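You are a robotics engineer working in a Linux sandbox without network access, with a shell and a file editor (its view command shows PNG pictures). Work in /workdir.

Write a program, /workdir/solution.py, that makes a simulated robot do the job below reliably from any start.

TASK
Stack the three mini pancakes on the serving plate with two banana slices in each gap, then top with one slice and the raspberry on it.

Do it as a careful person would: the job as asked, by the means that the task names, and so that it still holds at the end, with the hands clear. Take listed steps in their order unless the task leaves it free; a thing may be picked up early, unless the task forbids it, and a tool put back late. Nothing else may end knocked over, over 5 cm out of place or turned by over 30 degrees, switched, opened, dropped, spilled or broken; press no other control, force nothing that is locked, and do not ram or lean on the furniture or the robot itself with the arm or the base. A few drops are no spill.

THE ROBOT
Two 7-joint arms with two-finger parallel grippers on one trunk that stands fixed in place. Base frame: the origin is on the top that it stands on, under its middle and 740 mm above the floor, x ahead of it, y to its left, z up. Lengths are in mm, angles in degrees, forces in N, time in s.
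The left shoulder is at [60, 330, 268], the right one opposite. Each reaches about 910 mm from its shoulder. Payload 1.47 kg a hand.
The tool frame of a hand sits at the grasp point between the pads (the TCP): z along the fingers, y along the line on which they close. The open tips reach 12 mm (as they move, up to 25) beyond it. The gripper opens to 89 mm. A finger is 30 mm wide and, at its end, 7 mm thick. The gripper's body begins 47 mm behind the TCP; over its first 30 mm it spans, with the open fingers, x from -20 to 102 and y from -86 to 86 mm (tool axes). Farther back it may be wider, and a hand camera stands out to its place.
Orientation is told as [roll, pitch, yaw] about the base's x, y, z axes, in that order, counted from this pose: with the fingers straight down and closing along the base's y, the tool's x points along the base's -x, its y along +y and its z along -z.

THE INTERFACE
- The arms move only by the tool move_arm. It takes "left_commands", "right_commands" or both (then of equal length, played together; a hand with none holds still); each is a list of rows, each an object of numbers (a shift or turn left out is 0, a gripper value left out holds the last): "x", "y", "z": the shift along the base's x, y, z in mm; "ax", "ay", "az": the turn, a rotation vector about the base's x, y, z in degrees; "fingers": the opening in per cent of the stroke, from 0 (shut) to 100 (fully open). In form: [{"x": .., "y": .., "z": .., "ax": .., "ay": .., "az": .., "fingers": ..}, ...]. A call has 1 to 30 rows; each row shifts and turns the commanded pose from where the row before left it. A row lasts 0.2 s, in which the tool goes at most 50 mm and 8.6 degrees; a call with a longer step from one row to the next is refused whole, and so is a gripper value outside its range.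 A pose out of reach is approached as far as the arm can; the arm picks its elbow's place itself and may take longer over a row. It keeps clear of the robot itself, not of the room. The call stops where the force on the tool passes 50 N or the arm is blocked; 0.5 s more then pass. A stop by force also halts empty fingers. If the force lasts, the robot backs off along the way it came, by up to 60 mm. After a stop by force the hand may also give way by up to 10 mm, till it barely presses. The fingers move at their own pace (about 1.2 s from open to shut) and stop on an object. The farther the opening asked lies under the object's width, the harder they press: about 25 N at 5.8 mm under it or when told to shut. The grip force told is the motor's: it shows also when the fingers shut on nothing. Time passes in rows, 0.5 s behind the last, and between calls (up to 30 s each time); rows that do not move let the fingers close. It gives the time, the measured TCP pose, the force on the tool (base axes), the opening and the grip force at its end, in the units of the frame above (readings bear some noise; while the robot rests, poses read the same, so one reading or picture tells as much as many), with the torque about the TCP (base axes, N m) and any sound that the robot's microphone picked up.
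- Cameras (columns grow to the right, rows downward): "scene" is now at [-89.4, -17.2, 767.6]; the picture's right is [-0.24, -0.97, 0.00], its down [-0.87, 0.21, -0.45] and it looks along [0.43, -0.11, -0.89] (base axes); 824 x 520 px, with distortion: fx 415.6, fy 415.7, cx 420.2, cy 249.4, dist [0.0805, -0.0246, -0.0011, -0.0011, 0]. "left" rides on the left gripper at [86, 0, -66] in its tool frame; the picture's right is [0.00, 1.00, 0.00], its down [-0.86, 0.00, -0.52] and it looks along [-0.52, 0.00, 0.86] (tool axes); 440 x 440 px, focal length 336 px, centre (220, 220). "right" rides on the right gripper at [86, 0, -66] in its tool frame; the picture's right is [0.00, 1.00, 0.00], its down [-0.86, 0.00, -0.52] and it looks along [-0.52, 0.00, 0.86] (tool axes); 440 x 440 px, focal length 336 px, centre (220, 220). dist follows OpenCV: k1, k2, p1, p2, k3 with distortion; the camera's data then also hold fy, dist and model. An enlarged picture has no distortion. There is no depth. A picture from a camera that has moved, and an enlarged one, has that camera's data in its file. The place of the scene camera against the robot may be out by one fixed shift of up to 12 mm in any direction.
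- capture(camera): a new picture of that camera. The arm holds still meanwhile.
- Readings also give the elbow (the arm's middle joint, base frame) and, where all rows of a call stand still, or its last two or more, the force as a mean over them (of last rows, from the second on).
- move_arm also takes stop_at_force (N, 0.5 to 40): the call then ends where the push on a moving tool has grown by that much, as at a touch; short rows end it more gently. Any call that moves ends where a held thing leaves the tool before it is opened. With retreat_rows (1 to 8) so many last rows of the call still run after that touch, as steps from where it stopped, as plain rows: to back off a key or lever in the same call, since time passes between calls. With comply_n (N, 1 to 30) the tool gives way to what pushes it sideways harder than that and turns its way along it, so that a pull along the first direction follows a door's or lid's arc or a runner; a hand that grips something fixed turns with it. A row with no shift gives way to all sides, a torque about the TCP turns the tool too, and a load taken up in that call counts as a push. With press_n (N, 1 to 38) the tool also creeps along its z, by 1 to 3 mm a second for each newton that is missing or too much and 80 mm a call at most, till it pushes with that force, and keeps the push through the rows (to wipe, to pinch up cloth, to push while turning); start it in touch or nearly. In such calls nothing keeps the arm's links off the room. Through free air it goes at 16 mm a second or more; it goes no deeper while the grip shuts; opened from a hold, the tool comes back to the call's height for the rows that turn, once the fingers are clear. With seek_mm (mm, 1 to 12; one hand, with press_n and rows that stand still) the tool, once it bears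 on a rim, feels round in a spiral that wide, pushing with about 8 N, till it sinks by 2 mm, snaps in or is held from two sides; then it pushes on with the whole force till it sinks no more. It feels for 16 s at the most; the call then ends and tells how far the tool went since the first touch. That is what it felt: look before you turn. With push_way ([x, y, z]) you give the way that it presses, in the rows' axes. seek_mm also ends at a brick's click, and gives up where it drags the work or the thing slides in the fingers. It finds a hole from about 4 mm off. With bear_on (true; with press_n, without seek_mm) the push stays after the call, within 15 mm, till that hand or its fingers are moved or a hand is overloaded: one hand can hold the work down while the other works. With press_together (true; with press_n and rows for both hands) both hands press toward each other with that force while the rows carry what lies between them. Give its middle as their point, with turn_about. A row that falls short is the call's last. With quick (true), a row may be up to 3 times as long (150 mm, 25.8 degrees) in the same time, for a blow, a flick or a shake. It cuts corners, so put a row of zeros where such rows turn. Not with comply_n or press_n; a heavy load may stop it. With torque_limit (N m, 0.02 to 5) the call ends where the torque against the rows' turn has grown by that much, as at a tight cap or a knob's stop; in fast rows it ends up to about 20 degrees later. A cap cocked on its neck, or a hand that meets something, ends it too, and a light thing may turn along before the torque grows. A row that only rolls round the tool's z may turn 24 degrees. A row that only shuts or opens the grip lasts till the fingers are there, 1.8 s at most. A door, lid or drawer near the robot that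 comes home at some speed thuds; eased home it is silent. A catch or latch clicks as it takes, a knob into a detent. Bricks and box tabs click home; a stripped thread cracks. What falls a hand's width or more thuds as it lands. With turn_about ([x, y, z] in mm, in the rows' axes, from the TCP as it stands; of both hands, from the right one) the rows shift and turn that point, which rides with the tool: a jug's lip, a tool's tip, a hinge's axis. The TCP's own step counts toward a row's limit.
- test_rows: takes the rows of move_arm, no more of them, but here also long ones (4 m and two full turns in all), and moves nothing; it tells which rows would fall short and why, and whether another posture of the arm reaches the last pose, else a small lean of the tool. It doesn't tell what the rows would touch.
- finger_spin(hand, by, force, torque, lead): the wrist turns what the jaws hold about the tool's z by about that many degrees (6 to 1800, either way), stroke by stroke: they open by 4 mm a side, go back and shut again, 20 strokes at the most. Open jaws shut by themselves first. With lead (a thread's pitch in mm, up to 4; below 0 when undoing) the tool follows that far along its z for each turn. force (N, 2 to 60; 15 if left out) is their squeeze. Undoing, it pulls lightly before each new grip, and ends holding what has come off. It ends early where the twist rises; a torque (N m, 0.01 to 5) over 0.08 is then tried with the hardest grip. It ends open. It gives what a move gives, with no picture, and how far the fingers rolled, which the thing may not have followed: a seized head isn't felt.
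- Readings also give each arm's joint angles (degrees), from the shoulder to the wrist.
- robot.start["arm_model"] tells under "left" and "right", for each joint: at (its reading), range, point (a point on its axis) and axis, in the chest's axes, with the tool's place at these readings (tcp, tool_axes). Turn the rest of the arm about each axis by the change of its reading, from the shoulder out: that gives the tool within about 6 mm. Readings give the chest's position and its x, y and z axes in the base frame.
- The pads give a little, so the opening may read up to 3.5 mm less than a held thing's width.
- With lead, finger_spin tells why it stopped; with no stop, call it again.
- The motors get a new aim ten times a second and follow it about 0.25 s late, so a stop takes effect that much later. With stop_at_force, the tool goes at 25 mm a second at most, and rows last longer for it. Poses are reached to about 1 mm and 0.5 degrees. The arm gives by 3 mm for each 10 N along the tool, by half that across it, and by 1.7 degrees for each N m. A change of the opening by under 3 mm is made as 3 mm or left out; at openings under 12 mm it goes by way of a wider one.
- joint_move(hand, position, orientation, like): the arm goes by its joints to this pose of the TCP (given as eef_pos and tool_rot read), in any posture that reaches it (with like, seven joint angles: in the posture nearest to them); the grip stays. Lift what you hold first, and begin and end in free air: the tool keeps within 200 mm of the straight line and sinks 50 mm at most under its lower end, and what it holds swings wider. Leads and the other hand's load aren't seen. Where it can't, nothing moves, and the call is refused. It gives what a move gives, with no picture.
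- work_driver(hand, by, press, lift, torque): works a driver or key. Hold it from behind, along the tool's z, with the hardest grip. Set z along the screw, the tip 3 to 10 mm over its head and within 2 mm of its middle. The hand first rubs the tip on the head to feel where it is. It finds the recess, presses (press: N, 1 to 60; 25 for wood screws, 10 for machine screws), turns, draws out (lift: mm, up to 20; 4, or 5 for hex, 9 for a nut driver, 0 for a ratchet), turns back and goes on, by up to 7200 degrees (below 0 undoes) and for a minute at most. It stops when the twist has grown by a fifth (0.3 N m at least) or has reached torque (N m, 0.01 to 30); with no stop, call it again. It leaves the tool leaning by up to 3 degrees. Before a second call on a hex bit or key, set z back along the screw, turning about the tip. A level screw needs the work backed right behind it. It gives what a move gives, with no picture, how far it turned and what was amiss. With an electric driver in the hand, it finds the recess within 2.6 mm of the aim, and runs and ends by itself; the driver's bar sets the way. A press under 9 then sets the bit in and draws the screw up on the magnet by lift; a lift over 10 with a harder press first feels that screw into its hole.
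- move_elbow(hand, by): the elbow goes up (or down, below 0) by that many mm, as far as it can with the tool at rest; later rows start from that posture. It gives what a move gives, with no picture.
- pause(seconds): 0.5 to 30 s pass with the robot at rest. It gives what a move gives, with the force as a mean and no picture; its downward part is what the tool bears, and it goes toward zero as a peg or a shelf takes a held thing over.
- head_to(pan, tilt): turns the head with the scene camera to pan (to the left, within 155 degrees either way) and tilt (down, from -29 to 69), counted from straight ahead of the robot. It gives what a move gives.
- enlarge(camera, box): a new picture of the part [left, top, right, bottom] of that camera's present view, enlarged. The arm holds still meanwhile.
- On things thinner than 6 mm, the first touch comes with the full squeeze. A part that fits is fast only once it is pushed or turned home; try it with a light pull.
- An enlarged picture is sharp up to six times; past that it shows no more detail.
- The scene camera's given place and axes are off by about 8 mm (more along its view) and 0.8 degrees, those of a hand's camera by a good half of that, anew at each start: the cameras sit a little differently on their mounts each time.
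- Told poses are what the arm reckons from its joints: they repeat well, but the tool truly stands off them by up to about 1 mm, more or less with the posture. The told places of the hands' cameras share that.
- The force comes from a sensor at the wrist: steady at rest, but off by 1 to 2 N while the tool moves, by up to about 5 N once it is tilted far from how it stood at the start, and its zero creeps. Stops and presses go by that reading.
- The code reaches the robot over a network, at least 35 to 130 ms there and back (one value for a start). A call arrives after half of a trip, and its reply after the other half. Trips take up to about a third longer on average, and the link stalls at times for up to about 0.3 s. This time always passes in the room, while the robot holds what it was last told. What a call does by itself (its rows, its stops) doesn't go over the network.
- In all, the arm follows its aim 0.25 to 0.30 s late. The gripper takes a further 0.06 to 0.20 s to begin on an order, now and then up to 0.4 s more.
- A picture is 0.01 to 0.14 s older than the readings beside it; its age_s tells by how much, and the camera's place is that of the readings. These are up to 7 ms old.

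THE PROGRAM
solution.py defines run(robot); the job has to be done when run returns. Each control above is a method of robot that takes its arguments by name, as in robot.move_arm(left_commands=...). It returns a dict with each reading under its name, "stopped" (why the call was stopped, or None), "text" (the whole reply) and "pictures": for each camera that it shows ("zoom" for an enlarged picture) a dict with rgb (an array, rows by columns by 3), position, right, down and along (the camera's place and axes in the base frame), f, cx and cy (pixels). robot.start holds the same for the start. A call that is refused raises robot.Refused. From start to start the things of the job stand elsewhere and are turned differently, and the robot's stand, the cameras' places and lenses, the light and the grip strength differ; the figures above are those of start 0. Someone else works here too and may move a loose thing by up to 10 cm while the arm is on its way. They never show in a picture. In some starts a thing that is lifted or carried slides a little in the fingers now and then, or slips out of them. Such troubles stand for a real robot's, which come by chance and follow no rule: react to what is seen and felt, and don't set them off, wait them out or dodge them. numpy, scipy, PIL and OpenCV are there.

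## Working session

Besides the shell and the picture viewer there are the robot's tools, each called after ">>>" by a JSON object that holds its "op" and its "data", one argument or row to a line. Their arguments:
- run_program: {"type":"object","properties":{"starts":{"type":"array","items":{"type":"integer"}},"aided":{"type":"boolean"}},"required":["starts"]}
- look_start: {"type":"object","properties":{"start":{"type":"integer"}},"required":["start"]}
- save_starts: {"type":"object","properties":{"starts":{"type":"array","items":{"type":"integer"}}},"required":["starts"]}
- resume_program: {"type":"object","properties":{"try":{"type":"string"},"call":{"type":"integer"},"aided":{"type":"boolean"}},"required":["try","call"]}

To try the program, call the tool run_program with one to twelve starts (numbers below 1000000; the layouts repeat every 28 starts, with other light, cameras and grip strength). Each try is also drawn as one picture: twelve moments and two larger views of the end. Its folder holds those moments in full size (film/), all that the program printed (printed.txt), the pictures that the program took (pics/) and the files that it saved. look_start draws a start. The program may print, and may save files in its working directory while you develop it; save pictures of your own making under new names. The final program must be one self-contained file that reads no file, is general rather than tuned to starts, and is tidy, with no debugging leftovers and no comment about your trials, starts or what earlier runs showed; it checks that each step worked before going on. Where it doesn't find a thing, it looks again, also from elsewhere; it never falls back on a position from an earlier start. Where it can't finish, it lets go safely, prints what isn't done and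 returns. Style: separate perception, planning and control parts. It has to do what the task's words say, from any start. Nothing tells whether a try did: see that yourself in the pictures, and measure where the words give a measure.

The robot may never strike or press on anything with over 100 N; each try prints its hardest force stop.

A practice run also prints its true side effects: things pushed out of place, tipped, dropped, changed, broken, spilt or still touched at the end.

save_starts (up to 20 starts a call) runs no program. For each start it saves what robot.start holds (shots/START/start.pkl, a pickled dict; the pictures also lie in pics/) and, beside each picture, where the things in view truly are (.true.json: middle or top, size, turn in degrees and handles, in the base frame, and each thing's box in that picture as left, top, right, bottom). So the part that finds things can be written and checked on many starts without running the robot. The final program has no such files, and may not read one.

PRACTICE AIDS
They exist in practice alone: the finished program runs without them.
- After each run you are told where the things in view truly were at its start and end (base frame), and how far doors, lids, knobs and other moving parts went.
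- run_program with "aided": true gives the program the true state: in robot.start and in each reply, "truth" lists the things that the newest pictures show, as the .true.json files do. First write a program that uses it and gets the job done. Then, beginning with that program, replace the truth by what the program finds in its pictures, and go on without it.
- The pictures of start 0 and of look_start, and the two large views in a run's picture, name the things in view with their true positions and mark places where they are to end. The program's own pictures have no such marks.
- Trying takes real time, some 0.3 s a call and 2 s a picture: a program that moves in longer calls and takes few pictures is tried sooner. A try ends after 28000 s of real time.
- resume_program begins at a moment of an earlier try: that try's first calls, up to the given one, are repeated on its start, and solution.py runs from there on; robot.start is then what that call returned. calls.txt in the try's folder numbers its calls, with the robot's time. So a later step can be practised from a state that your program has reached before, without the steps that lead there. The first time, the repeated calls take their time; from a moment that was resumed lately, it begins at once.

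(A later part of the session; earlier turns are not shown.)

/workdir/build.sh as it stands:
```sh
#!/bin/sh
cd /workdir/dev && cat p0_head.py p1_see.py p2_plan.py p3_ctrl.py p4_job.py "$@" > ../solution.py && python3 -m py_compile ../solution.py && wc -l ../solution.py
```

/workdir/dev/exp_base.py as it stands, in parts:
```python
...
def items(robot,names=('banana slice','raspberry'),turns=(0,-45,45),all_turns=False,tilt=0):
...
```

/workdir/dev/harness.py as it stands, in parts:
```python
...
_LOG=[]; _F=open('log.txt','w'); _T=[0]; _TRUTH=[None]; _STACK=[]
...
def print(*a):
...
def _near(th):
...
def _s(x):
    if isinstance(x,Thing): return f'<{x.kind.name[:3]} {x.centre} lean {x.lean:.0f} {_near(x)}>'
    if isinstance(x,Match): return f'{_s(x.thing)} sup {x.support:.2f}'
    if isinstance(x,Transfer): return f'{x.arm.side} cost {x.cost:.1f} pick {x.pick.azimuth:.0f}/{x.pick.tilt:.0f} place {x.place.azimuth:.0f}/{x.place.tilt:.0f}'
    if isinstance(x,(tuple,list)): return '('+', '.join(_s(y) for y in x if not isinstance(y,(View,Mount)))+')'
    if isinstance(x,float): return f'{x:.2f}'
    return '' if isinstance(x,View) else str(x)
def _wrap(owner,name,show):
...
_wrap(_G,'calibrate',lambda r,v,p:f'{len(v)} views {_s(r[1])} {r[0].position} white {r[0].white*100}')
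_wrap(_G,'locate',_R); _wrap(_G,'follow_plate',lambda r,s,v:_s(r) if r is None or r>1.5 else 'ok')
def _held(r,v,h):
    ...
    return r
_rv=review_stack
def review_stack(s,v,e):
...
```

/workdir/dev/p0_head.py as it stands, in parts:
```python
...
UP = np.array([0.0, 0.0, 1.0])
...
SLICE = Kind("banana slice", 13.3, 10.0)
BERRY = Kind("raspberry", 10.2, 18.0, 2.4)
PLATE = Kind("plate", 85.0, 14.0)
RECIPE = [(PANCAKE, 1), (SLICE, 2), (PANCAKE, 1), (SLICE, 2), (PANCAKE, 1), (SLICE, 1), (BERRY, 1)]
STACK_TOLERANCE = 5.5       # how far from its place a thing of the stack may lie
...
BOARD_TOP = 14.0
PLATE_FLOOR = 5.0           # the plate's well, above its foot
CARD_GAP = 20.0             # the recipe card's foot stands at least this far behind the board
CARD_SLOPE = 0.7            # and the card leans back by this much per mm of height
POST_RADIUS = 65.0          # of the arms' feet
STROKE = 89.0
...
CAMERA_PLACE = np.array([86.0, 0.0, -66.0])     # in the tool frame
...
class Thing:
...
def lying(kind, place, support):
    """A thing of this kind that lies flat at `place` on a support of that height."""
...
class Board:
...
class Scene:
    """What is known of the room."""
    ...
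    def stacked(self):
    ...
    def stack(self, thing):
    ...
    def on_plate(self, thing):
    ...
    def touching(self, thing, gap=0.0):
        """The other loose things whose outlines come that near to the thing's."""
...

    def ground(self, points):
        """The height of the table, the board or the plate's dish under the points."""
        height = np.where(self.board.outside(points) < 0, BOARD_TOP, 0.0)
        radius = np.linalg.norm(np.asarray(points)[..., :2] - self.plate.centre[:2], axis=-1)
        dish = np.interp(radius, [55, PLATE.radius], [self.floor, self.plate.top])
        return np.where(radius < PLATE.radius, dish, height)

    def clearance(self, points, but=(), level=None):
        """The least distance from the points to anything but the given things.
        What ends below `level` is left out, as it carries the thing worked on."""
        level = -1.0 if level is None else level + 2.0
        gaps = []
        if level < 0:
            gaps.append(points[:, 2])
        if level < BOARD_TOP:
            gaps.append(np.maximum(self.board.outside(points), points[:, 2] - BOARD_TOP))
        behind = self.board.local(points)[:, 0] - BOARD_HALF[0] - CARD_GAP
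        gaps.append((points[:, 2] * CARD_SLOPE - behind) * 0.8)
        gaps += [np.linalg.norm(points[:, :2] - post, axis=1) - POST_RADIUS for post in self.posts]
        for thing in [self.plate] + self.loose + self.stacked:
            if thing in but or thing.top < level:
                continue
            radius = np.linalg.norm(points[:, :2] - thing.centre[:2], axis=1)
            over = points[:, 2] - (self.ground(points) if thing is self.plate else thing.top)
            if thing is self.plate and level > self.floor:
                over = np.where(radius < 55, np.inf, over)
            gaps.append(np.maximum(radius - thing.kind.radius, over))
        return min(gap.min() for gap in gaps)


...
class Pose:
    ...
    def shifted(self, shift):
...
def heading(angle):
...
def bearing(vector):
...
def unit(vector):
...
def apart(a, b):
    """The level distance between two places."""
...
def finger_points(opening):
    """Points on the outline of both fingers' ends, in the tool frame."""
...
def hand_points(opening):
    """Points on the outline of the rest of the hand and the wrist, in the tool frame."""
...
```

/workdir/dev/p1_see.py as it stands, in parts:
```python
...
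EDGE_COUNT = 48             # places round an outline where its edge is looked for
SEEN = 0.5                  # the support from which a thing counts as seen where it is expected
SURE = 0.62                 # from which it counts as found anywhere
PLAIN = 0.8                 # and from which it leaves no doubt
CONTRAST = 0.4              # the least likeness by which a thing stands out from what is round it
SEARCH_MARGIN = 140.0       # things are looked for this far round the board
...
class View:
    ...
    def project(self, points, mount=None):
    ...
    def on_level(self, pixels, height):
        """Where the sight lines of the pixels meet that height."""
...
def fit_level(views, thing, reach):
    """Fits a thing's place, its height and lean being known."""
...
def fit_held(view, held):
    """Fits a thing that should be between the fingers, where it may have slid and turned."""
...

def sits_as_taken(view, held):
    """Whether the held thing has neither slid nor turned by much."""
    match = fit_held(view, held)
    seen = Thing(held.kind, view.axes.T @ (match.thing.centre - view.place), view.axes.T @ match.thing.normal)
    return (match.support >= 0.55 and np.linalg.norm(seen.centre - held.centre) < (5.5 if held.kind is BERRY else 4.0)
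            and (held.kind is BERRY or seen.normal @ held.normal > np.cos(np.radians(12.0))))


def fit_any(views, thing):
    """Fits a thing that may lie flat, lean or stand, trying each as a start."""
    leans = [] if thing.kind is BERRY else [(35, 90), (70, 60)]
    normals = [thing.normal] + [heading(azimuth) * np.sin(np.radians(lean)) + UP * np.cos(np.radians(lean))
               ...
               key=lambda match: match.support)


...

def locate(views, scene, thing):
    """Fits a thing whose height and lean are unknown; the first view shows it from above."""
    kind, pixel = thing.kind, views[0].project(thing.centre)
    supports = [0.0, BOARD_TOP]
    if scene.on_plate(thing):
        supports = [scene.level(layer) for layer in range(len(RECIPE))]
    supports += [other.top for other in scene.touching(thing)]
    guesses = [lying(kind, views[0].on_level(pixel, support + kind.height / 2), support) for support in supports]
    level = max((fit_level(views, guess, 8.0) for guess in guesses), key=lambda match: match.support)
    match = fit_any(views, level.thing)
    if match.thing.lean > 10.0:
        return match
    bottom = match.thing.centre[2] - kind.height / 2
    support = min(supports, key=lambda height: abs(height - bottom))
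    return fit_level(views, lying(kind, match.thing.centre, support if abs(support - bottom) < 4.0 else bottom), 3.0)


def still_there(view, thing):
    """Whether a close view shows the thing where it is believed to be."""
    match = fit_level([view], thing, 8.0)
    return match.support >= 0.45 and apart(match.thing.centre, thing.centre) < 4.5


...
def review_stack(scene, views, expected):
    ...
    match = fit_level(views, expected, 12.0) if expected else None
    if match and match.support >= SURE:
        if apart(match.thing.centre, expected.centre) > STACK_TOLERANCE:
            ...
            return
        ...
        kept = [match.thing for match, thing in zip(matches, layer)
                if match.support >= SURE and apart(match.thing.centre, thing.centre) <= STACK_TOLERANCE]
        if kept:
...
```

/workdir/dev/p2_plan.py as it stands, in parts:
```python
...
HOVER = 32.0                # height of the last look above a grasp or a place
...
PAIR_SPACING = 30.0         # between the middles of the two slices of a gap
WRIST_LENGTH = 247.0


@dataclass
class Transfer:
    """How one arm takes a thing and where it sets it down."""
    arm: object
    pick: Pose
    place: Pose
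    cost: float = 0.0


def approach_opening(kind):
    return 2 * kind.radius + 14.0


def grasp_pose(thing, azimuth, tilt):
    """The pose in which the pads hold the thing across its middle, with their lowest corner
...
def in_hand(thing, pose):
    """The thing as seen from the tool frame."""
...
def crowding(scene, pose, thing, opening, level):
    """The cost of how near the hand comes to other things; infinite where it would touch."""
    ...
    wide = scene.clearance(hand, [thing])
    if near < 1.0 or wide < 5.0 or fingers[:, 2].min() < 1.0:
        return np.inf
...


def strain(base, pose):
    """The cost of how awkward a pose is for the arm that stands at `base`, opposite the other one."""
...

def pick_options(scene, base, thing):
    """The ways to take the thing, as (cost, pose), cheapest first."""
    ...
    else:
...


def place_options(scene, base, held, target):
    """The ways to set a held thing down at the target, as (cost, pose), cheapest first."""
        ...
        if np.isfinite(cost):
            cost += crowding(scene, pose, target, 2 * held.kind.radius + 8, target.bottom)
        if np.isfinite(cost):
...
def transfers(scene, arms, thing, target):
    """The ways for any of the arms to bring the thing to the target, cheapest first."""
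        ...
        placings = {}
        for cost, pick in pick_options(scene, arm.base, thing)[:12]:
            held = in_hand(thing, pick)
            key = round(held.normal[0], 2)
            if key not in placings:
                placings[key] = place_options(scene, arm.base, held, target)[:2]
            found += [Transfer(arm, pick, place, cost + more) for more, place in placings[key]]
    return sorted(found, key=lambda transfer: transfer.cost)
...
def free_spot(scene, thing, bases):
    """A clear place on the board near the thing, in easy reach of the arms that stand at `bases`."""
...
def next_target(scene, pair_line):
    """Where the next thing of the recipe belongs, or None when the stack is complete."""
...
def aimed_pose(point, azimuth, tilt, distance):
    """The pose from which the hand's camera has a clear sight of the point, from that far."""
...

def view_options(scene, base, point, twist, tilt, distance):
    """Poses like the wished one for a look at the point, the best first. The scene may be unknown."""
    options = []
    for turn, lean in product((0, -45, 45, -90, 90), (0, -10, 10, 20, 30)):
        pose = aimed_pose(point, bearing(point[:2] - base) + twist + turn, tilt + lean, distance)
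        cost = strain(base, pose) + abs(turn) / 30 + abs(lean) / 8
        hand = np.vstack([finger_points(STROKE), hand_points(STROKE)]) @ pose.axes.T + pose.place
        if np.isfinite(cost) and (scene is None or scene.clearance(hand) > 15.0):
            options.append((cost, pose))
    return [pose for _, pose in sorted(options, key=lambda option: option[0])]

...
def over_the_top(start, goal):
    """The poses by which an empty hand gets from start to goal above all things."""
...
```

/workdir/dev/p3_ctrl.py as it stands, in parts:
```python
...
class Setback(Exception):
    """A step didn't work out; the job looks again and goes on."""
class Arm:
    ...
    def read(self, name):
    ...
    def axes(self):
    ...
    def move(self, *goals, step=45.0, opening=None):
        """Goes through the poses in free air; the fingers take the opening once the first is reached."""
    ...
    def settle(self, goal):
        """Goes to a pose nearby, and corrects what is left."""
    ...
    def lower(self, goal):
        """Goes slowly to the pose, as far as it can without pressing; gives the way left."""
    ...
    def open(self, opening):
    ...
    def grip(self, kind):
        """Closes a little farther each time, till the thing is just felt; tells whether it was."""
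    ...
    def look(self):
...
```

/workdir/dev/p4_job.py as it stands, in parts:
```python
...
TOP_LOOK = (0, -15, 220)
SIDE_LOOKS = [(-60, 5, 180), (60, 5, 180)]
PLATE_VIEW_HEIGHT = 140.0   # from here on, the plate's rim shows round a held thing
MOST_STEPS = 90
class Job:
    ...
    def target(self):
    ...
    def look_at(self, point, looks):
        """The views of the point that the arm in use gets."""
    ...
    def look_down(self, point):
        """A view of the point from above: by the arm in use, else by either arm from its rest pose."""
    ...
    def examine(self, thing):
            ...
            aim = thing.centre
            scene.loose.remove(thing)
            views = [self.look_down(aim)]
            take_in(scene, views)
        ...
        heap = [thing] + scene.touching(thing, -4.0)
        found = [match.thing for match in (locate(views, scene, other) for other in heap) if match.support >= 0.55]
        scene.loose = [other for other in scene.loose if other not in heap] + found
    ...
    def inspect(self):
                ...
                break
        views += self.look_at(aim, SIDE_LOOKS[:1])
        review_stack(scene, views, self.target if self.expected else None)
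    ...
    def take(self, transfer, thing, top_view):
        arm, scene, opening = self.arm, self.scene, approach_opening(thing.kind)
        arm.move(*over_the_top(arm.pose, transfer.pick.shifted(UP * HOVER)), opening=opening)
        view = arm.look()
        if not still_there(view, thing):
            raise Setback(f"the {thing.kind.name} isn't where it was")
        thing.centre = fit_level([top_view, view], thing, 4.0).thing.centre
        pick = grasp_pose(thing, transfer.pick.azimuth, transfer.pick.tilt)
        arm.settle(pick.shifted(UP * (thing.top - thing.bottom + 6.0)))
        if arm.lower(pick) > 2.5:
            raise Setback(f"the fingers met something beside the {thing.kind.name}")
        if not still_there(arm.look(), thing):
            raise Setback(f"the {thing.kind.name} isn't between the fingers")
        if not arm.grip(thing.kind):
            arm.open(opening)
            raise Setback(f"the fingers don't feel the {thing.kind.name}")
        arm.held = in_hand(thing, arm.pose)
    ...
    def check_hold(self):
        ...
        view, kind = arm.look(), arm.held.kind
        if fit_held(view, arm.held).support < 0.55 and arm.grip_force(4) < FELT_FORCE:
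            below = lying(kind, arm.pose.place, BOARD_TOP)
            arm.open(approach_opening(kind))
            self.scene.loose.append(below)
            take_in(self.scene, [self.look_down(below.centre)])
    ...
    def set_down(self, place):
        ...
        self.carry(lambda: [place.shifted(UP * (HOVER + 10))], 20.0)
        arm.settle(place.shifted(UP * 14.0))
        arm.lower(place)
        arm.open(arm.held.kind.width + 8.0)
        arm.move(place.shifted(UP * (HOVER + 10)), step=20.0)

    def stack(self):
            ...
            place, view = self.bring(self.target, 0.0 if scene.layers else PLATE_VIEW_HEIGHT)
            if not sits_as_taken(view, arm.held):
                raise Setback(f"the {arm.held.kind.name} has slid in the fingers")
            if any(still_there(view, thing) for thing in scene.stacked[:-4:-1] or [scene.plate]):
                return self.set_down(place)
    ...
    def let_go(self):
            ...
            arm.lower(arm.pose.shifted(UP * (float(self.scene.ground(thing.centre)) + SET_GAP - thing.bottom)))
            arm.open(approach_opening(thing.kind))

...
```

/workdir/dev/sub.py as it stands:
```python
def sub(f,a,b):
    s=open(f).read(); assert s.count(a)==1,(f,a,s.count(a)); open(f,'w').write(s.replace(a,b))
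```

```bash
cd /workdir/dev && mkdir -p old2 && cp p*.py old2/ && cat > e1.py <<'EOF'
from sub import sub
# ---- perception
f='p1_see.py'
s=open(f).read()
a=s.index('def sits_as_taken'); b=s.index('def fit_any')
open(f,'w').write(s[:a]+s[b:])
sub(f,'''SEEN = 0.5                  # the support from which a thing counts as seen where it is expected
''','''GLIMPSED = 0.25             # the support below which a thing counts as gone
SEEN = 0.5                  # from which it counts as seen where it is expected
''')
sub(f,'''    return match.support >= 0.45 and apart(match.thing.centre, thing.centre) < 4.5
''','''    return match.support >= SEEN and apart(match.thing.centre, thing.centre) < 4.5


def has_moved(view, thing):
    """Whether a close view shows that the thing is gone, or off its place."""
    match = fit_level([view], thing, 8.0)
    return match.support < GLIMPSED or apart(match.thing.centre, thing.centre) > (4.5 if match.support >= SURE else 8.0)
''')
sub(f,'''    if match and match.support >= SURE:''','''    if match and match.support >= SEEN:''')
sub(f,'''                if match.support >= SURE and apart(match.thing.centre, thing.centre) <= STACK_TOLERANCE]''',
'''                if match.support >= SEEN and apart(match.thing.centre, thing.centre) <= STACK_TOLERANCE]''')
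# ---- planning
f='p2_plan.py'
sub(f,'''    pick: Pose
    place: Pose
    cost: float = 0.0


def approach_opening(kind):
    return 2 * kind.radius + 14.0
''','''    pick: Pose
    opening: float
    place: Pose
    cost: float
''')
sub(f,'''WRIST_LENGTH = 247.0
''','''WRIST_LENGTH = 247.0
WIDE_MARGIN = 14.0          # by which the fingers open wider than the thing where there is room
NARROW_MARGIN = 8.0         # and where there is little
''')
s=open(f).read()
a=s.index('def pick_options'); b=s.index('def place_options')
s=s[:a]+'''def grasp_options(base, thing):
    """The poses in which the pads would hold the thing by its rim, as (cost, pose)."""
    downhill = bearing(thing.normal) if thing.lean > 0 else bearing(thing.centre[:2] - base)
    tilts = range(-30, 31, 10) if thing.lean > 0 else (0, 10, 20)
    for azimuth, tilt in product(downhill + np.arange(0, 360, 15), tilts):
        pose = grasp_pose(thing, azimuth, tilt)
        skew = abs(pose.axes[:, 1] @ thing.normal) * thing.kind.radius
        slant = np.degrees(np.arccos(np.clip(-pose.axes[:, 2] @ thing.normal, -1, 1)))
        cost = strain(base, pose) + slant / 10 + skew
        if skew < MOST_SKEW and np.isfinite(cost):
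            yield cost, pose


def pick_options(scene, base, thing):
    """The ways to take the thing, as (cost, pose, opening), cheapest first. Where it is
    hemmed in, the fingers open less and take it higher up or off its middle."""
    level = BOARD_TOP if thing.lean > 0 else thing.bottom
    grasps = list(grasp_options(base, thing))
    for margin, lifts, offsets in ((WIDE_MARGIN, [0], [0]), (NARROW_MARGIN, [0, 1.5, 3], [0, -8, 8])):
        options, opening = [], thing.kind.width + margin
        for (cost, grasp), lift, offset in product(grasps, lifts, offsets):
            pose = grasp.shifted(thing.normal * lift + unit(np.cross(thing.normal, grasp.axes[:, 1])) * offset)
            cost += lift + abs(offset) / 4 + crowding(scene, pose, thing, opening, level)
            if np.isfinite(cost):
                options.append((cost, pose, opening))
        if options:
            break
    return sorted(options, key=lambda option: option[0])


'''+s[b:]
open(f,'w').write(s)
sub(f,'''NARROW_MARGIN = 8.0         # and where there is little
''','''NARROW_MARGIN = 8.0         # and where there is little
MOST_SKEW = 2.6             # by which a leaning thing's rim may be higher at a pad than at its middle
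''')
sub(f,"2 * held.kind.radius + 8, target.bottom","held.kind.width + NARROW_MARGIN, target.bottom")
sub(f,'''        for cost, pick in pick_options(scene, arm.base, thing)[:12]:
            held = in_hand(thing, pick)
            key = round(held.normal[0], 2)''','''        for cost, pick, opening in pick_options(scene, arm.base, thing)[:12]:
            held = in_hand(thing, pick)
            key = tuple(np.round(np.append(held.centre, held.normal), 2))''')
sub(f,"Transfer(arm, pick, place, cost + more)","Transfer(arm, pick, opening, place, cost + more)")
sub(f,"if near < 1.0 or wide < 5.0 or","if near < 1.0 or wide < 4.0 or")
sub(f,'''def view_options(scene, base, point, twist, tilt, distance):
    """Poses like the wished one for a look at the point, the best first. The scene may be unknown."""
    options = []
    for turn, lean in product((0, -45, 45, -90, 90), (0, -10, 10, 20, 30)):
        pose = aimed_pose(point, bearing(point[:2] - base) + twist + turn, tilt + lean, distance)
        cost = strain(base, pose) + abs(turn) / 30 + abs(lean) / 8
        hand = np.vstack([finger_points(STROKE), hand_points(STROKE)]) @ pose.axes.T + pose.place
        if np.isfinite(cost) and (scene is None or scene.clearance(hand) > 15.0):
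            options.append((cost, pose))
''','''def behind_stack(scene, point, pose):
    """Whether the stack hides the point from the camera of a hand in that pose."""
    sight = np.linspace(point, pose.place + pose.axes @ CAMERA_PLACE, 30)
    return any(place[2] < thing.top and apart(place, thing.centre) < thing.kind.radius + 8.0
               for place, thing in product(sight, scene.stacked))


def view_options(scene, base, point, twist, tilt, distance):
    """Poses like the wished one for a look at the point, the best first. The scene may be unknown."""
    options = []
    for turn, lean in product((0, -45, 45, -90, 90), (0, -10, 10, -20, 20, 30)):
        pose = aimed_pose(point, bearing(point[:2] - base) + twist + turn, tilt + lean, distance)
        cost = strain(base, pose) + abs(turn) / 30 + abs(lean) / 8
        hand = np.vstack([finger_points(STROKE), hand_points(STROKE)]) @ pose.axes.T + pose.place
        if np.isfinite(cost) and -25 <= pose.tilt <= 35 and (scene is None or scene.clearance(hand) > 15.0):
            options.append((cost + 4.0 * bool(scene and behind_stack(scene, point, pose)), pose))
''')
# ---- job
f='p4_job.py'
sub(f,'''SIDE_LOOKS = [(-60, 5, 180), (60, 5, 180)]
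''','''STACK_LOOK = (-60, 5, 180)
SIDE_LOOKS = [(-60, 25, 180), (60, 25, 180)]
''')
sub(f,"self.look_at(aim, SIDE_LOOKS[:1])","self.look_at(aim, [STACK_LOOK])")
sub(f,'''            scene.loose.remove(thing)
            views = [self.look_down(aim)]''','''            views = [self.look_down(aim)]''')
sub(f,"if match.support >= 0.55]","if match.support >= SEEN]")
sub(f,'''        arm, scene, opening = self.arm, self.scene, approach_opening(thing.kind)
        arm.move(*over_the_top(arm.pose, transfer.pick.shifted(UP * HOVER)), opening=opening)
        view = arm.look()
        if not still_there(view, thing):
            raise Setback(f"the {thing.kind.name} isn't where it was")
        thing.centre = fit_level([top_view, view], thing, 4.0).thing.centre
        pick = grasp_pose(thing, transfer.pick.azimuth, transfer.pick.tilt)
        arm.settle(pick.shifted(UP * (thing.top - thing.bottom + 6.0)))
        if arm.lower(pick) > 2.5:
            raise Setback(f"the fingers met something beside the {thing.kind.name}")
        if not still_there(arm.look(), thing):
            raise Setback(f"the {thing.kind.name} isn't between the fingers")
        if not arm.grip(thing.kind):
            arm.open(opening)
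''','''        arm, scene = self.arm, self.scene
        arm.move(*over_the_top(arm.pose, transfer.pick.shifted(UP * HOVER)), opening=transfer.opening)
        view = arm.look()
        if has_moved(view, thing):
            raise Setback(f"the {thing.kind.name} isn't where it was")
        correction = fit_level([top_view, view], thing, 4.0).thing.centre - thing.centre
        thing.centre, pick = thing.centre + correction, transfer.pick.shifted(correction)
        arm.settle(pick.shifted(UP * (thing.top - thing.bottom + 6.0)))
        if arm.lower(pick) > 2.5:
            raise Setback(f"the fingers met something beside the {thing.kind.name}")
        if not arm.grip(thing.kind):
            arm.open(transfer.opening)
''')
sub(f,'''fit_held(view, arm.held).support < 0.55 and''','''fit_held(view, arm.held).support < SURE and''')
sub(f,'''            arm.open(approach_opening(kind))
''','''            arm.open(kind.width + NARROW_MARGIN)
''')
sub(f,'''        arm.settle(place.shifted(UP * 14.0))
        arm.lower(place)
        arm.open(arm.held.kind.width + 8.0)
''','''        arm.settle(place.shifted(UP * 24.0))
        if arm.lower(place) > 8.0:
            raise Setback(f"the {arm.held.kind.name} met something above its place")
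        arm.open(arm.held.kind.width + NARROW_MARGIN)
''')
sub(f,'''            if not sits_as_taken(view, arm.held):
                raise Setback(f"the {arm.held.kind.name} has slid in the fingers")
''','')
sub(f,"arm.open(approach_opening(thing.kind))","arm.open(thing.kind.width + NARROW_MARGIN)")
EOF
python3 e1.py && grep -n "approach_opening\|sits_as" p*.py
```

```text
(no output)
```

```bash
cd /workdir/dev && cat > e2.py <<'EOF'
from sub import sub
f='p0_head.py'
sub(f,'''PLATE_FLOOR = 5.0           # the plate's well, above its foot
''','''PLATE_FLOOR = 5.0           # the plate's well, above its foot
WELL_RADIUS = 55.0          # from here, the dish rises to its rim
''')
sub(f,'''    def ground(self, points):
''','''    def dish(self, radius):
        """The height of the plate's dish at that distance from its middle."""
        return np.interp(radius, [WELL_RADIUS, PLATE.radius], [self.floor, self.plate.top])

    def in_dish(self, kind, place):
        """A thing of that kind as it would lie in the plate's dish at that place."""
        inner, outer = self.dish(apart(place, self.plate.centre) + np.array([-kind.radius, kind.radius]))
        slope = 0.0 if kind is BERRY else (outer - inner) / kind.width
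        return replace(lying(kind, place, (inner + outer) / 2),
                       normal=unit(UP + heading(bearing(self.plate.centre - place)) * slope))

    def ground(self, points):
''')
sub(f,'''        dish = np.interp(radius, [55, PLATE.radius], [self.floor, self.plate.top])
        return np.where(radius < PLATE.radius, dish, height)
''','''        return np.where(radius < PLATE.radius, self.dish(radius), height)
''')
sub(f,"np.where(radius < 55, np.inf, over)","np.where(radius < WELL_RADIUS, np.inf, over)")
EOF
python3 e2.py && cat > cov.py <<'EOF'
from lib2 import *
from collections import Counter,defaultdict
class A:
    def __init__(s,b): s.base=np.array(b,float)
arms=[A([60,330]),A([60,-330])]
g=np.random.default_rng(int(sys.argv[1])); res=defaultdict(list)
for it in range(int(sys.argv[2])):
    by=g.uniform(-150,150)
    pc=np.array([g.uniform(240,300),by+g.uniform(-120,120),21.0])
    sc=Scene(Board(np.array([272.,by]),g.uniform(-5,5)),Thing(PLATE,pc),[a.base for a in arms])
    n=g.integers(0,9); line=g.uniform(0,360)
    for i in range(n): sc.stack(next_target(sc,line))
    kind=next_target(sc,line).kind
    if n>1 and g.random()<.2: kind=SLICE
    mode=g.choice(['touch','dish','lean','out'])
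    az=g.uniform(0,360); rmin=(29+kind.radius) if n else 0
    if mode=='touch': th=sc.in_dish(kind,pc+heading(az)*(rmin-g.uniform(0,2)))
    elif mode=='dish': th=sc.in_dish(kind,pc+heading(az)*g.uniform(rmin,82))
    elif mode=='out': th=lying(kind,pc+heading(az)*(85+kind.radius-g.uniform(0,6)),14)
    else:
        if kind is BERRY or not n: continue
        l=np.radians(g.uniform(12,70)); nn=heading(az)*np.sin(l)+UP*np.cos(l)
        r=29+kind.radius*np.cos(l)+kind.height/2*np.sin(l)
        th=Thing(kind,pc+heading(az)*r,nn); th.centre[2]+=sc.dish(r+kind.radius*np.cos(l))-th.bottom
        if th.top-kind.height>sc.stacked[-1].top: continue
    sc.loose=[th]; t=time.time()
    o=transfers(sc,arms,th,free_spot(sc,th,sc.posts))
    res[(kind.name,str(mode))].append((bool(o),time.time()-t,o[0].opening-kind.width if o else 0))
    if not o: print('none',kind.name,mode,'n',n,'r %.0f'%apart(th.centre,pc),'lean %.0f'%th.lean,'az %.0f'%az,pc,[len(pick_options(sc,a.base,th)) for a in arms])
for k,v in sorted(res.items()): v=np.array(v); print(k,len(v),'ok %.2f'%v[:,0].mean(),'t %.1f'%v[:,1].max(),'narrow %.2f'%(v[:,2]==8).mean())
EOF
python3 cov.py 0 250
```

```text
none raspberry touch n 8 r 37 lean 0 az 73 [289.4  46.9  21. ] [0, 0]
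none raspberry touch n 8 r 38 lean 0 az 338 [273.9   5.4  21. ] [0, 0]
none raspberry touch n 8 r 38 lean 0 az 187 [265.1  76.8  21. ] [0, 0]
none raspberry out n 8 r 91 lean 0 az 187 [267.4  17.8  21. ] [0, 0]
none raspberry dish n 8 r 40 lean 0 az 276 [289.5 -58.7  21. ] [0, 0]
none raspberry touch n 8 r 37 lean 0 az 143 [254.6 -15.   21. ] [0, 0]
none banana slice touch n 7 r 41 lean 0 az 49 [ 261.1 -135.2   21. ] [0, 0]
none raspberry touch n 8 r 39 lean 0 az 185 [240.5 237.8  21. ] [0, 0]
('banana slice', 'dish') 49 ok 1.00 t 1.0 narrow 0.16
('banana slice', 'lean') 27 ok 1.00 t 0.4 narrow 0.00
('banana slice', 'out') 38 ok 1.00 t 0.9 narrow 0.66
('banana slice', 'touch') 36 ok 0.97 t 1.9 narrow 0.19
('pancake', 'dish') 14 ok 1.00 t 0.3 narrow 0.00
('pancake', 'lean') 6 ok 1.00 t 0.4 narrow 0.00
('pancake', 'out') 22 ok 1.00 t 0.2 narrow 0.00
('pancake', 'touch') 15 ok 1.00 t 0.4 narrow 0.00
('raspberry', 'dish') 8 ok 0.88 t 0.8 narrow 0.50
('raspberry', 'out') 6 ok 0.83 t 0.9 narrow 0.83
('raspberry', 'touch') 5 ok 0.00 t 0.7 narrow 0.00
```

```bash
cd /workdir/dev && cat > dbg.py <<'EOF'
from lib2 import *
pc=np.array([265.,76,21]); sc=Scene(Board(np.array([272.,0]),0),Thing(PLATE,pc),[np.array([60,330.]),np.array([60,-330.])])
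for i in range(8): sc.stack(next_target(sc,0))
th=sc.in_dish(BERRY,pc+heading(187)*38); sc.loose=[th]; print(th)
for az in (187,7):
  for tilt in (-20,-10,0,10,20):
    for off in (0,-8,8):
        g=grasp_pose(th,az,tilt); p=g.shifted(UP*3+unit(np.cross(UP,g.axes[:,1]))*off); o=28.4
        f=np.vstack([finger_points(o),finger_points(20.4)])@p.axes.T+p.place; h=hand_points(o)@p.axes.T+p.place
        print(az,tilt,off,'%.1f %.1f'%(sc.clearance(f,[th],19),sc.clearance(h,[th])),['%.1f'%strain(b,p) for b in sc.posts])
EOF
python3 dbg.py
```

```text
Thing(kind=Kind(name='raspberry', radius=10.2, height=18.0, roughness=2.4), centre=array([227.3,  71.4,  28. ]), normal=array([0., 0., 1.]))
187 -20 0 2.0 -6.8 ['1.7', '1.8']
187 -20 -8 -5.4 -9.5 ['1.7', '1.8']
187 -20 8 8.6 -0.2 ['1.6', '1.7']
187 -10 0 -0.3 -4.8 ['1.7', '1.8']
187 -10 -8 -7.6 -7.3 ['1.7', '1.8']
187 -10 8 5.5 2.1 ['1.6', '1.7']
187 0 0 -3.8 -3.6 ['1.7', '1.8']
187 0 -8 -10.9 -6.3 ['1.7', '1.8']
187 0 8 1.9 3.3 ['1.6', '1.7']
187 10 0 -8.7 -1.4 ['1.7', '1.8']
187 10 -8 -15.0 -1.4 ['1.7', '1.8']
187 10 8 -1.5 5.0 ['1.6', '1.7']
187 20 0 -11.3 2.1 ['1.7', '1.8']
187 20 -8 -16.9 2.1 ['1.7', '1.8']
187 20 8 -4.4 8.8 ['1.6', '1.8']
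7 -20 0 -11.3 2.1 ['0.5', '0.5']
7 -20 -8 -4.4 8.8 ['0.5', '0.5']
7 -20 8 -16.9 2.1 ['0.5', '0.5']
7 -10 0 -8.7 -1.4 ['0.5', '0.4']
7 -10 -8 -1.5 5.0 ['0.5', '0.5']
7 -10 8 -15.0 -1.4 ['0.5', '0.4']
7 0 0 -3.8 -3.6 ['0.5', '0.5']
7 0 -8 1.9 3.3 ['0.5', '0.5']
7 0 8 -10.9 -6.3 ['0.5', '0.4']
7 10 0 -0.3 -4.8 ['0.5', '0.5']
7 10 -8 5.5 2.1 ['0.5', '0.5']
7 10 8 -7.6 -7.3 ['0.5', '0.4']
7 20 0 2.0 -6.8 ['0.5', '0.5']
7 20 -8 8.6 -0.2 ['0.5', '0.5']
7 20 8 -5.4 -9.5 ['0.5', '0.4']
```

```bash
cd /workdir/dev && cat > e3.py <<'EOF'
from sub import sub
sub('p2_plan.py',"wide < 4.0","wide < 3.0")
f='p1_see.py'
s=open(f).read()
a=s.index('def locate'); b=s.index('def still_there')
s=s[:a]+'''def locate(views, scene, thing):
    """Fits a thing whose height and lean are unknown; the first view shows it from above.
    It is taken to lie on a known support unless the views clearly show it otherwise."""
    kind, pixel = thing.kind, views[0].project(thing.centre)
    supports = [0.0, BOARD_TOP] + [other.top for other in scene.touching(thing)]
    if scene.on_plate(thing):
        supports += [scene.level(layer) for layer in range(1, len(RECIPE))]
    guesses = [lying(kind, views[0].on_level(pixel, support + kind.height / 2), support) for support in supports]
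    if scene.on_plate(thing):
        guesses[:2] = [scene.in_dish(kind, views[0].on_level(pixel, scene.plate.top))]
    plain = max((fit_level(views, guess, 8.0) for guess in guesses), key=lambda match: match.support)
    free = fit_any(views, plain.thing)
    if free.support < plain.support + CLEARLY:
        return plain
    if free.thing.lean < 6.0:
        free.thing.normal = UP.copy()
    return free


'''+s[b:]
open(f,'w').write(s)
sub(f,'''CONTRAST = 0.4 ''','''CLEARLY = 0.08              # by this much more support, one fit beats another
CONTRAST = 0.4 ''')
f='harness.py'
sub(f,"_wrap(_G,'locate',_R);",'''def _pl(t): return (t.kind.name,t.centre.copy(),t.normal.copy())
def _loc(r,v,s,t):
    _LOG[-1].setdefault('locate',[]).append(dict(n=len(v),thing=_pl(t),plate=_pl(s.plate),board=(s.board.centre,s.board.turn),loose=[_pl(x) for x in s.loose if x is not t],layers=[[_pl(x) for x in l] for l in s.layers]))
    return f'img {len(_LOG)-len(v)}+{len(v)} '+_s(r)
_wrap(_G,'locate',_loc);''')
sub(f,"_rv=review_stack",'''_hm=has_moved
def has_moved(v,t):
    r=_hm(v,t); m=fit_level([v],t,8.0)
    if r or m.support<.55 or apart(m.thing.centre,t.centre)>2.5: print('   has_moved',r,'img',len(_LOG)-1,t.kind.name,f'{m.support:.2f}',m.thing.centre-t.centre,_near(t))
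    return r
_rv=review_stack''')
sub(f,"cost {x.cost:.1f} pick","cost {x.cost:.1f} open {x.opening:.0f} pick")
sub('faults.py','_SEED=1','_SEED=2')
EOF
python3 e3.py && python3 cov.py 1 200 && cd .. && ./build.sh harness.py faults.py
```

```text
none raspberry touch n 8 r 38 lean 0 az 315 [297.8 -61.3  21. ] [0, 0]
none raspberry out n 8 r 90 lean 0 az 139 [299.  -50.4  21. ] [0, 0]
none raspberry touch n 8 r 39 lean 0 az 164 [ 241.8 -227.5   21. ] [0, 0]
none raspberry touch n 8 r 37 lean 0 az 79 [263.7  52.1  21. ] [0, 0]
none raspberry out n 8 r 90 lean 0 az 219 [281.1  14.4  21. ] [0, 0]
('banana slice', 'dish') 41 ok 1.00 t 1.7 narrow 0.17
('banana slice', 'lean') 31 ok 1.00 t 0.4 narrow 0.00
('banana slice', 'out') 28 ok 1.00 t 1.0 narrow 0.75
('banana slice', 'touch') 26 ok 1.00 t 2.1 narrow 0.19
('pancake', 'dish') 18 ok 1.00 t 0.4 narrow 0.00
('pancake', 'lean') 2 ok 1.00 t 0.3 narrow 0.00
('pancake', 'out') 17 ok 1.00 t 0.6 narrow 0.06
('pancake', 'touch') 7 ok 1.00 t 0.4 narrow 0.00
('raspberry', 'dish') 6 ok 1.00 t 0.9 narrow 0.50
('raspberry', 'out') 4 ok 0.50 t 1.0 narrow 0.50
('raspberry', 'touch') 5 ok 0.40 t 0.9 narrow 0.40
1645 ../solution.py
```

```bash
cd /workdir/dev && cat > e4.py <<'EOF'
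from sub import sub
f='p2_plan.py'
sub(f,"def grasp_options(base, thing):","def grasp_options(scene, base, thing):")
sub(f,"    downhill = bearing(thing.normal) if thing.lean > 0 else bearing(thing.centre[:2] - base)\n","    along = bearing(thing.normal if thing.lean > 0 else thing.centre - scene.plate.centre)\n")
sub(f,"product(downhill + np.arange(0, 360, 15), tilts)","product(along + np.arange(0, 360, 15), tilts)")
sub(f,"list(grasp_options(base, thing))","list(grasp_options(scene, base, thing))")
EOF
python3 e4.py && python3 cov.py 1 200 | grep -i "rasp\|none" && cd .. && ./build.sh harness.py faults.py
```

```text
none raspberry out n 8 r 90 lean 0 az 139 [299.  -50.4  21. ] [0, 0]
none raspberry touch n 8 r 37 lean 0 az 79 [263.7  52.1  21. ] [0, 0]
none raspberry out n 8 r 90 lean 0 az 219 [281.1  14.4  21. ] [0, 0]
('raspberry', 'dish') 6 ok 1.00 t 1.1 narrow 0.67
('raspberry', 'out') 4 ok 0.50 t 1.0 narrow 0.50
('raspberry', 'touch') 5 ok 0.80 t 0.9 narrow 0.80
1645 ../solution.py
```

>>> {"op": "run_program", "data": {
  "starts": [6,13,26,27,2,7,12,14],
  "aided": true
}}

```text
start 6: the program ran to its end; ended at 818 s after 717 calls; force stops 0; side effects: none; picture: runs/026_start6/film.png
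truly, at the start (base frame, mm): mini pancake middle [189.0, 193.0, 20.0], turned -7.0 degrees; mini pancake middle [300.0, 184.0, 20.0], turned 75.0 degrees; mini pancake middle [272.0, 297.0, 20.0], turned -82.0 degrees; banana slice middle [216.0, 28.0, 19.0], turned 128.0 degrees; banana slice middle [327.0, -282.0, 19.0], turned 56.0 degrees; banana slice middle [209.0, -305.0, 19.0], turned 95.0 degrees; banana slice middle [377.0, -336.0, 19.0], turned -93.0 degrees; serving plate middle [245.0, -110.0, 21.0], turned -90.0 degrees; recipe card middle [508.0, -30.0, 133.0], turned -91.0 degrees; plating board middle [270.0, -50.0, 7.0], turned -90.0 degrees
truly, at the end (base frame, mm): mini pancake middle [247.0, -110.0, 45.0], turned -10.0 degrees; mini pancake middle [246.0, -111.0, 25.0], turned 48.0 degrees; mini pancake middle [246.0, -110.0, 66.0], turned -146.0 degrees; banana slice middle [237.0, -122.0, 35.0], turned 110.0 degrees; banana slice middle [247.0, -112.0, 77.0], turned -88.0 degrees; banana slice middle [237.0, -123.0, 56.0], turned 15.0 degrees; raspberry middle [246.0, -112.0, 91.0], turned -18.0 degrees; serving plate middle [245.0, -110.0, 21.0], turned -90.0 degrees

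start 13: the program ran to its end; ended at 814 s after 686 calls; force stops 0; side effects: none; picture: runs/026_start13/film.png
truly, at the start (base frame, mm): mini pancake middle [219.0, -41.0, 20.0], turned -77.0 degrees; mini pancake middle [200.0, 89.0, 20.0], turned -88.0 degrees; mini pancake middle [234.0, 288.0, 20.0], turned -166.0 degrees; banana slice middle [259.0, -533.0, 19.0], turned -17.0 degrees; banana slice middle [341.0, -341.0, 19.0], turned 92.0 degrees; banana slice middle [205.0, -513.0, 19.0], turned 123.0 degrees; banana slice middle [213.0, -308.0, 19.0], turned -151.0 degrees; banana slice middle [348.0, -475.0, 19.0], turned -11.0 degrees; raspberry middle [307.0, -384.0, 23.0], turned -82.0 degrees; serving plate middle [245.0, -178.0, 21.0], turned -88.0 degrees; recipe card middle [526.0, -44.0, 133.0], turned -91.0 degrees; plating board middle [268.0, -117.0, 7.0], turned -88.0 degrees
truly, at the end (base frame, mm): mini pancake middle [245.0, -179.0, 25.0], turned -94.0 degrees; mini pancake middle [245.0, -179.0, 45.0], turned -119.0 degrees; mini pancake middle [245.0, -179.0, 66.0], turned -162.0 degrees; banana slice middle [245.0, -180.0, 77.0], turned 65.0 degrees; banana slice middle [234.0, -190.0, 56.0], turned 163.0 degrees; raspberry middle [244.0, -180.0, 91.0], turned -31.0 degrees; serving plate middle [245.0, -178.0, 21.0], turned -88.0 degrees

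start 26: the program ran to its end; ended at 1063 s after 913 calls; force stops 0; side effects: none; picture: runs/026_start26/film.png
truly, at the start (base frame, mm): mini pancake middle [223.0, 92.0, 20.0], turned 54.0 degrees; mini pancake middle [207.0, -35.0, 20.0], turned 137.0 degrees; mini pancake middle [259.0, 271.0, 20.0], turned -156.0 degrees; banana slice middle [193.0, -511.0, 19.0], turned 50.0 degrees; banana slice middle [348.0, -526.0, 19.0], turned 50.0 degrees; banana slice middle [386.0, -375.0, 19.0], turned -5.0 degrees; banana slice middle [338.0, -463.0, 19.0], turned 159.0 degrees; banana slice middle [232.0, -342.0, 19.0], turned 152.0 degrees; raspberry middle [327.0, -391.0, 23.0], turned 70.0 degrees; serving plate middle [263.0, -193.0, 21.0], turned -98.0 degrees; recipe card middle [530.0, -91.0, 133.0], turned -91.0 degrees; plating board middle [277.0, -148.0, 7.0], turned -89.0 degrees
truly, at the end (base frame, mm): mini pancake middle [261.0, -195.0, 45.0], turned 2.0 degrees; mini pancake middle [262.0, -196.0, 25.0], turned 111.0 degrees; mini pancake middle [261.0, -195.0, 66.0], turned -150.0 degrees; banana slice middle [261.0, -195.0, 77.0], turned 115.0 degrees; banana slice middle [246.0, -202.0, 35.0], turned 92.0 degrees; raspberry middle [259.0, -196.0, 91.0], turned 116.0 degrees; serving plate middle [263.0, -193.0, 21.0], turned -98.0 degrees

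start 27: the program ran to its end; ended at 2028 s after 1738 calls; force stops 0; side effects: none; picture: runs/026_start27/film.png
truly, at the start (base frame, mm): mini pancake middle [191.0, 56.0, 20.0], turned -21.0 degrees; mini pancake middle [226.0, 157.0, 20.0], turned -79.0 degrees; mini pancake middle [346.0, 186.0, 20.0], turned -3.0 degrees; banana slice middle [262.0, -413.0, 19.0], turned -172.0 degrees; banana slice middle [316.0, -437.0, 19.0], turned 86.0 degrees; banana slice middle [220.0, -519.0, 19.0], turned 155.0 degrees; banana slice middle [318.0, -385.0, 19.0], turned -24.0 degrees; raspberry middle [337.0, -520.0, 23.0], turned 139.0 degrees; serving plate middle [325.0, -139.0, 21.0], turned -93.0 degrees; recipe card middle [531.0, -54.0, 133.0], turned -90.0 degrees; plating board middle [270.0, -100.0, 7.0], turned -90.0 degrees
truly, at the end (base frame, mm): mini pancake middle [323.0, -132.0, 25.0], turned -11.0 degrees; mini pancake middle [236.0, 137.0, 20.0], turned -85.0 degrees; mini pancake middle [333.0, 178.0, 20.0], turned 76.0 degrees; banana slice middle [189.0, -311.0, 19.0], turned 106.0 degrees; banana slice middle [262.0, -413.0, 19.0], turned -172.0 degrees; banana slice middle [316.0, -437.0, 19.0], turned 86.0 degrees; banana slice middle [220.0, -519.0, 19.0], turned 155.0 degrees; banana slice middle [318.0, -385.0, 19.0], turned -25.0 degrees; raspberry middle [337.0, -520.0, 23.0], turned 139.0 degrees; serving plate middle [325.0, -139.0, 21.0], turned -93.0 degrees

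start 2: the program ran to its end; ended at 1098 s after 918 calls; force stops 0; side effects: none; picture: runs/026_start2/film.png
truly, at the start (base frame, mm): mini pancake middle [219.0, 58.0, 20.0], turned 151.0 degrees; mini pancake middle [317.0, 180.0, 20.0], turned -120.0 degrees; mini pancake middle [257.0, 313.0, 20.0], turned 81.0 degrees; banana slice middle [212.0, -362.0, 19.0], turned 116.0 degrees; banana slice middle [370.0, -341.0, 19.0], turned 175.0 degrees; banana slice middle [363.0, -499.0, 19.0], turned 58.0 degrees; banana slice middle [284.0, -538.0, 12.0], turned -28.0 degrees; banana slice middle [220.0, -462.0, 19.0], turned -65.0 degrees; raspberry middle [271.0, -484.0, 23.0], turned 77.0 degrees; serving plate middle [312.0, -171.0, 21.0], turned 11.0 degrees; recipe card middle [528.0, -95.0, 133.0], turned -91.0 degrees; plating board middle [286.0, -98.0, 7.0], turned -90.0 degrees
truly, at the end (base frame, mm): mini pancake middle [313.0, -171.0, 25.0], turned 116.0 degrees; mini pancake middle [314.0, -171.0, 45.0], turned -152.0 degrees; mini pancake middle [314.0, -170.0, 66.0], turned -39.0 degrees; banana slice middle [302.0, -179.0, 56.0], turned 126.0 degrees; banana slice middle [314.0, -169.0, 77.0], turned 83.0 degrees; banana slice middle [300.0, -179.0, 35.0], turned 90.0 degrees; raspberry middle [314.0, -169.0, 91.0], turned 146.0 degrees; serving plate middle [312.0, -171.0, 21.0], turned 11.0 degrees

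start 7: the program ran to its end; ended at 1764 s after 1474 calls; force stops 0; side effects: none; picture: runs/026_start7/film.png
truly, at the start (base frame, mm): mini pancake middle [221.0, 339.0, 16.0], turned -56.0 degrees; mini pancake middle [205.0, -23.0, 20.0], turned -29.0 degrees; mini pancake middle [273.0, 195.0, 20.0], turned 85.0 degrees; banana slice middle [185.0, -486.0, 19.0], turned 84.0 degrees; banana slice middle [216.0, -334.0, 19.0], turned 11.0 degrees; banana slice middle [309.0, -475.0, 19.0], turned 176.0 degrees; banana slice middle [320.0, -340.0, 19.0], turned 174.0 degrees; banana slice middle [264.0, -542.0, 12.0], turned -46.0 degrees; raspberry middle [374.0, -439.0, 23.0], turned 156.0 degrees; serving plate middle [310.0, -181.0, 21.0], turned -80.0 degrees; recipe card middle [529.0, -28.0, 133.0], turned -91.0 degrees; plating board middle [270.0, -100.0, 7.0], turned -90.0 degrees
truly, at the end (base frame, mm): mini pancake middle [310.0, -181.0, 25.0], turned -124.0 degrees; mini pancake middle [310.0, -181.0, 66.0], turned -45.0 degrees; mini pancake middle [310.0, -181.0, 45.0], turned 74.0 degrees; banana slice middle [297.0, -191.0, 35.0], turned 176.0 degrees; banana slice middle [297.0, -189.0, 56.0], turned 22.0 degrees; banana slice middle [323.0, -173.0, 35.0], turned -118.0 degrees; banana slice middle [323.0, -174.0, 56.0], turned -164.0 degrees; banana slice middle [310.0, -181.0, 77.0], turned 25.0 degrees; raspberry middle [310.0, -182.0, 91.0], turned -114.0 degrees; serving plate middle [310.0, -181.0, 21.0], turned -80.0 degrees

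start 12: the program ran to its end; ended at 1525 s after 1381 calls; force stops 0; side effects: none; picture: runs/026_start12/film.png
truly, at the start (base frame, mm): mini pancake middle [381.0, 533.0, 20.0], turned -37.0 degrees; mini pancake middle [309.0, 404.0, 20.0], turned -103.0 degrees; mini pancake middle [271.0, 568.0, 20.0], turned 159.0 degrees; banana slice middle [262.0, -80.0, 19.0], turned 166.0 degrees; banana slice middle [399.0, -207.0, 19.0], turned 10.0 degrees; banana slice middle [344.0, -112.0, 19.0], turned -50.0 degrees; banana slice middle [244.0, -221.0, 19.0], turned 81.0 degrees; banana slice middle [335.0, -282.0, 13.0], turned -67.0 degrees; raspberry middle [403.0, -262.0, 23.0], turned -138.0 degrees; serving plate middle [301.0, 238.0, 21.0], turned 61.0 degrees; recipe card middle [575.0, 211.0, 133.0], turned -90.0 degrees; plating board middle [321.0, 156.0, 7.0], turned -90.0 degrees
truly, at the end (base frame, mm): mini pancake middle [302.0, 238.0, 45.0], turned -88.0 degrees; mini pancake middle [302.0, 237.0, 25.0], turned -136.0 degrees; mini pancake middle [271.0, 568.0, 20.0], turned 159.0 degrees; banana slice middle [308.0, 251.0, 35.0], turned -32.0 degrees; banana slice middle [297.0, 256.0, 56.0], turned 55.0 degrees; banana slice middle [284.0, -199.0, 19.0], turned 131.0 degrees; banana slice middle [335.0, -283.0, 12.0], turned -67.0 degrees; raspberry middle [403.0, -262.0, 23.0], turned -138.0 degrees; serving plate middle [301.0, 238.0, 21.0], turned 61.0 degrees

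start 14: the program ran to its end; ended at 953 s after 808 calls; force stops 0; side effects: none; picture: runs/026_start14/film.png
truly, at the start (base frame, mm): mini pancake middle [207.0, 16.0, 20.0], turned -169.0 degrees; mini pancake middle [223.0, 182.0, 20.0], turned 3.0 degrees; mini pancake middle [259.0, 307.0, 20.0], turned 128.0 degrees; banana slice middle [193.0, -274.0, 19.0], turned -156.0 degrees; banana slice middle [354.0, -298.0, 19.0], turned 90.0 degrees; banana slice middle [363.0, -399.0, 19.0], turned 73.0 degrees; banana slice middle [231.0, -330.0, 19.0], turned -13.0 degrees; raspberry middle [290.0, -283.0, 23.0], turned -41.0 degrees; serving plate middle [246.0, -122.0, 21.0], turned -91.0 degrees; recipe card middle [516.0, -11.0, 133.0], turned -89.0 degrees; plating board middle [271.0, -62.0, 7.0], turned -91.0 degrees
truly, at the end (base frame, mm): mini pancake middle [244.0, -122.0, 25.0], turned 171.0 degrees; mini pancake middle [245.0, -123.0, 45.0], turned -30.0 degrees; mini pancake middle [245.0, -122.0, 66.0], turned 92.0 degrees; banana slice middle [235.0, -134.0, 35.0], turned -178.0 degrees; banana slice middle [235.0, -133.0, 56.0], turned 45.0 degrees; banana slice middle [244.0, -123.0, 77.0], turned 173.0 degrees; raspberry middle [244.0, -123.0, 91.0], turned -9.0 degrees; serving plate middle [246.0, -122.0, 21.0], turned -91.0 degrees
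```

```bash
cd /workdir && ./brief.sh '026_start27' | head -70
```

```text
== /workdir/runs/026_start27
   0.0 faults [(1, ('top', 7, 111)), (2, ('top', 20, 247)), (8, ('top', 17, 311))]
 122.5    grip pancake True [0.07, 0.07, 0.03, 0.07, 0.5, 0.37, 0.37, ('EV', 12.3, 54.2), 0.73] 56.7
 128.9    FAULT drop pancake ('top', 7, 111) [ 322.1 -133.2   84.6]
 133.3    fit_held img 22 sup 0.00 slide [ 8.  -0.4  0. ] pitch 0 believed err [ 2.1 -6.9 42.8] tilt 0
 140.4 Looking again: the pancake isn't in the hand.
 145.4    placed? pancake 0.95 [-2.5  6.8  0. ]
 165.1    locate img 26+3 <pan [ 322.9 -131.5   24.5] lean 0 err [-0.1  0.5 -0.5] tilt 0> sup 0.93
 165.1    locate img 26+3 <pan [ 322.9 -131.5   24.5] lean 0 err [-0.1  0.5 -0.5] tilt 0> sup 0.91
 165.1 Looking again: the hand can't get at the pancake.
 185.9    locate img 29+3 <pan [ 323.1 -131.9   24.4] lean 0 err [ 0.1  0.1 -0.6] tilt 0> sup 0.97
 185.9    locate img 29+3 <pan [ 323.1 -131.8   24.4] lean 0 err [ 0.1  0.2 -0.6] tilt 0> sup 0.95
 185.9 Looking again: the hand can't get at the pancake.
 206.8    locate img 32+3 <pan [ 322.9 -131.8   24.5] lean 0 err [-0.1  0.2 -0.5] tilt 0> sup 0.90
 206.8 Looking again: the hand can't get at the pancake.
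 745.0    locate img 92+3 <pan [333.2 176.7  19.5] lean 0 err [ 0.2 -0.3 -0.5] tilt 0> sup 0.93
1494.6    STOP stopped in row 1 (left hand): the held thing left the tool; the commanded pose is now the  advance/take/take/grip
1498.8    grip pancake True [0.07, 0.03, 0.07, 0.03, 0.23, 0.33, 0.53, ('EV', 0.6, 56.3), 0.67] 56.3
1676.8    STOP stopped in row 1 (left hand): the held thing left the tool; the commanded pose is now the  advance/take/take/grip
1694.3    grip pancake True [0.07, 0.1, 0.03, 0.03, 0.47, 0.43, 0.3, ('EV', 0.0, 56.3), ('EV', 13.0, 53.2), 0.53, 0.57, 0.5, 1.0] 54.9
1894.9    fit_held img 217 sup 0.97 slide [2.7 1.  0. ] pitch 4 believed err [ 0.6 -0.1  2.1] tilt 0
1901.2    STOP stopped in row 13 (left hand): the force on the tool changed by as much as was asked; the  set_aside/set_down/lower
2027.9 Not done: the stack still lacks 3 x pancake, 5 x banana slice, 1 x raspberry.
```

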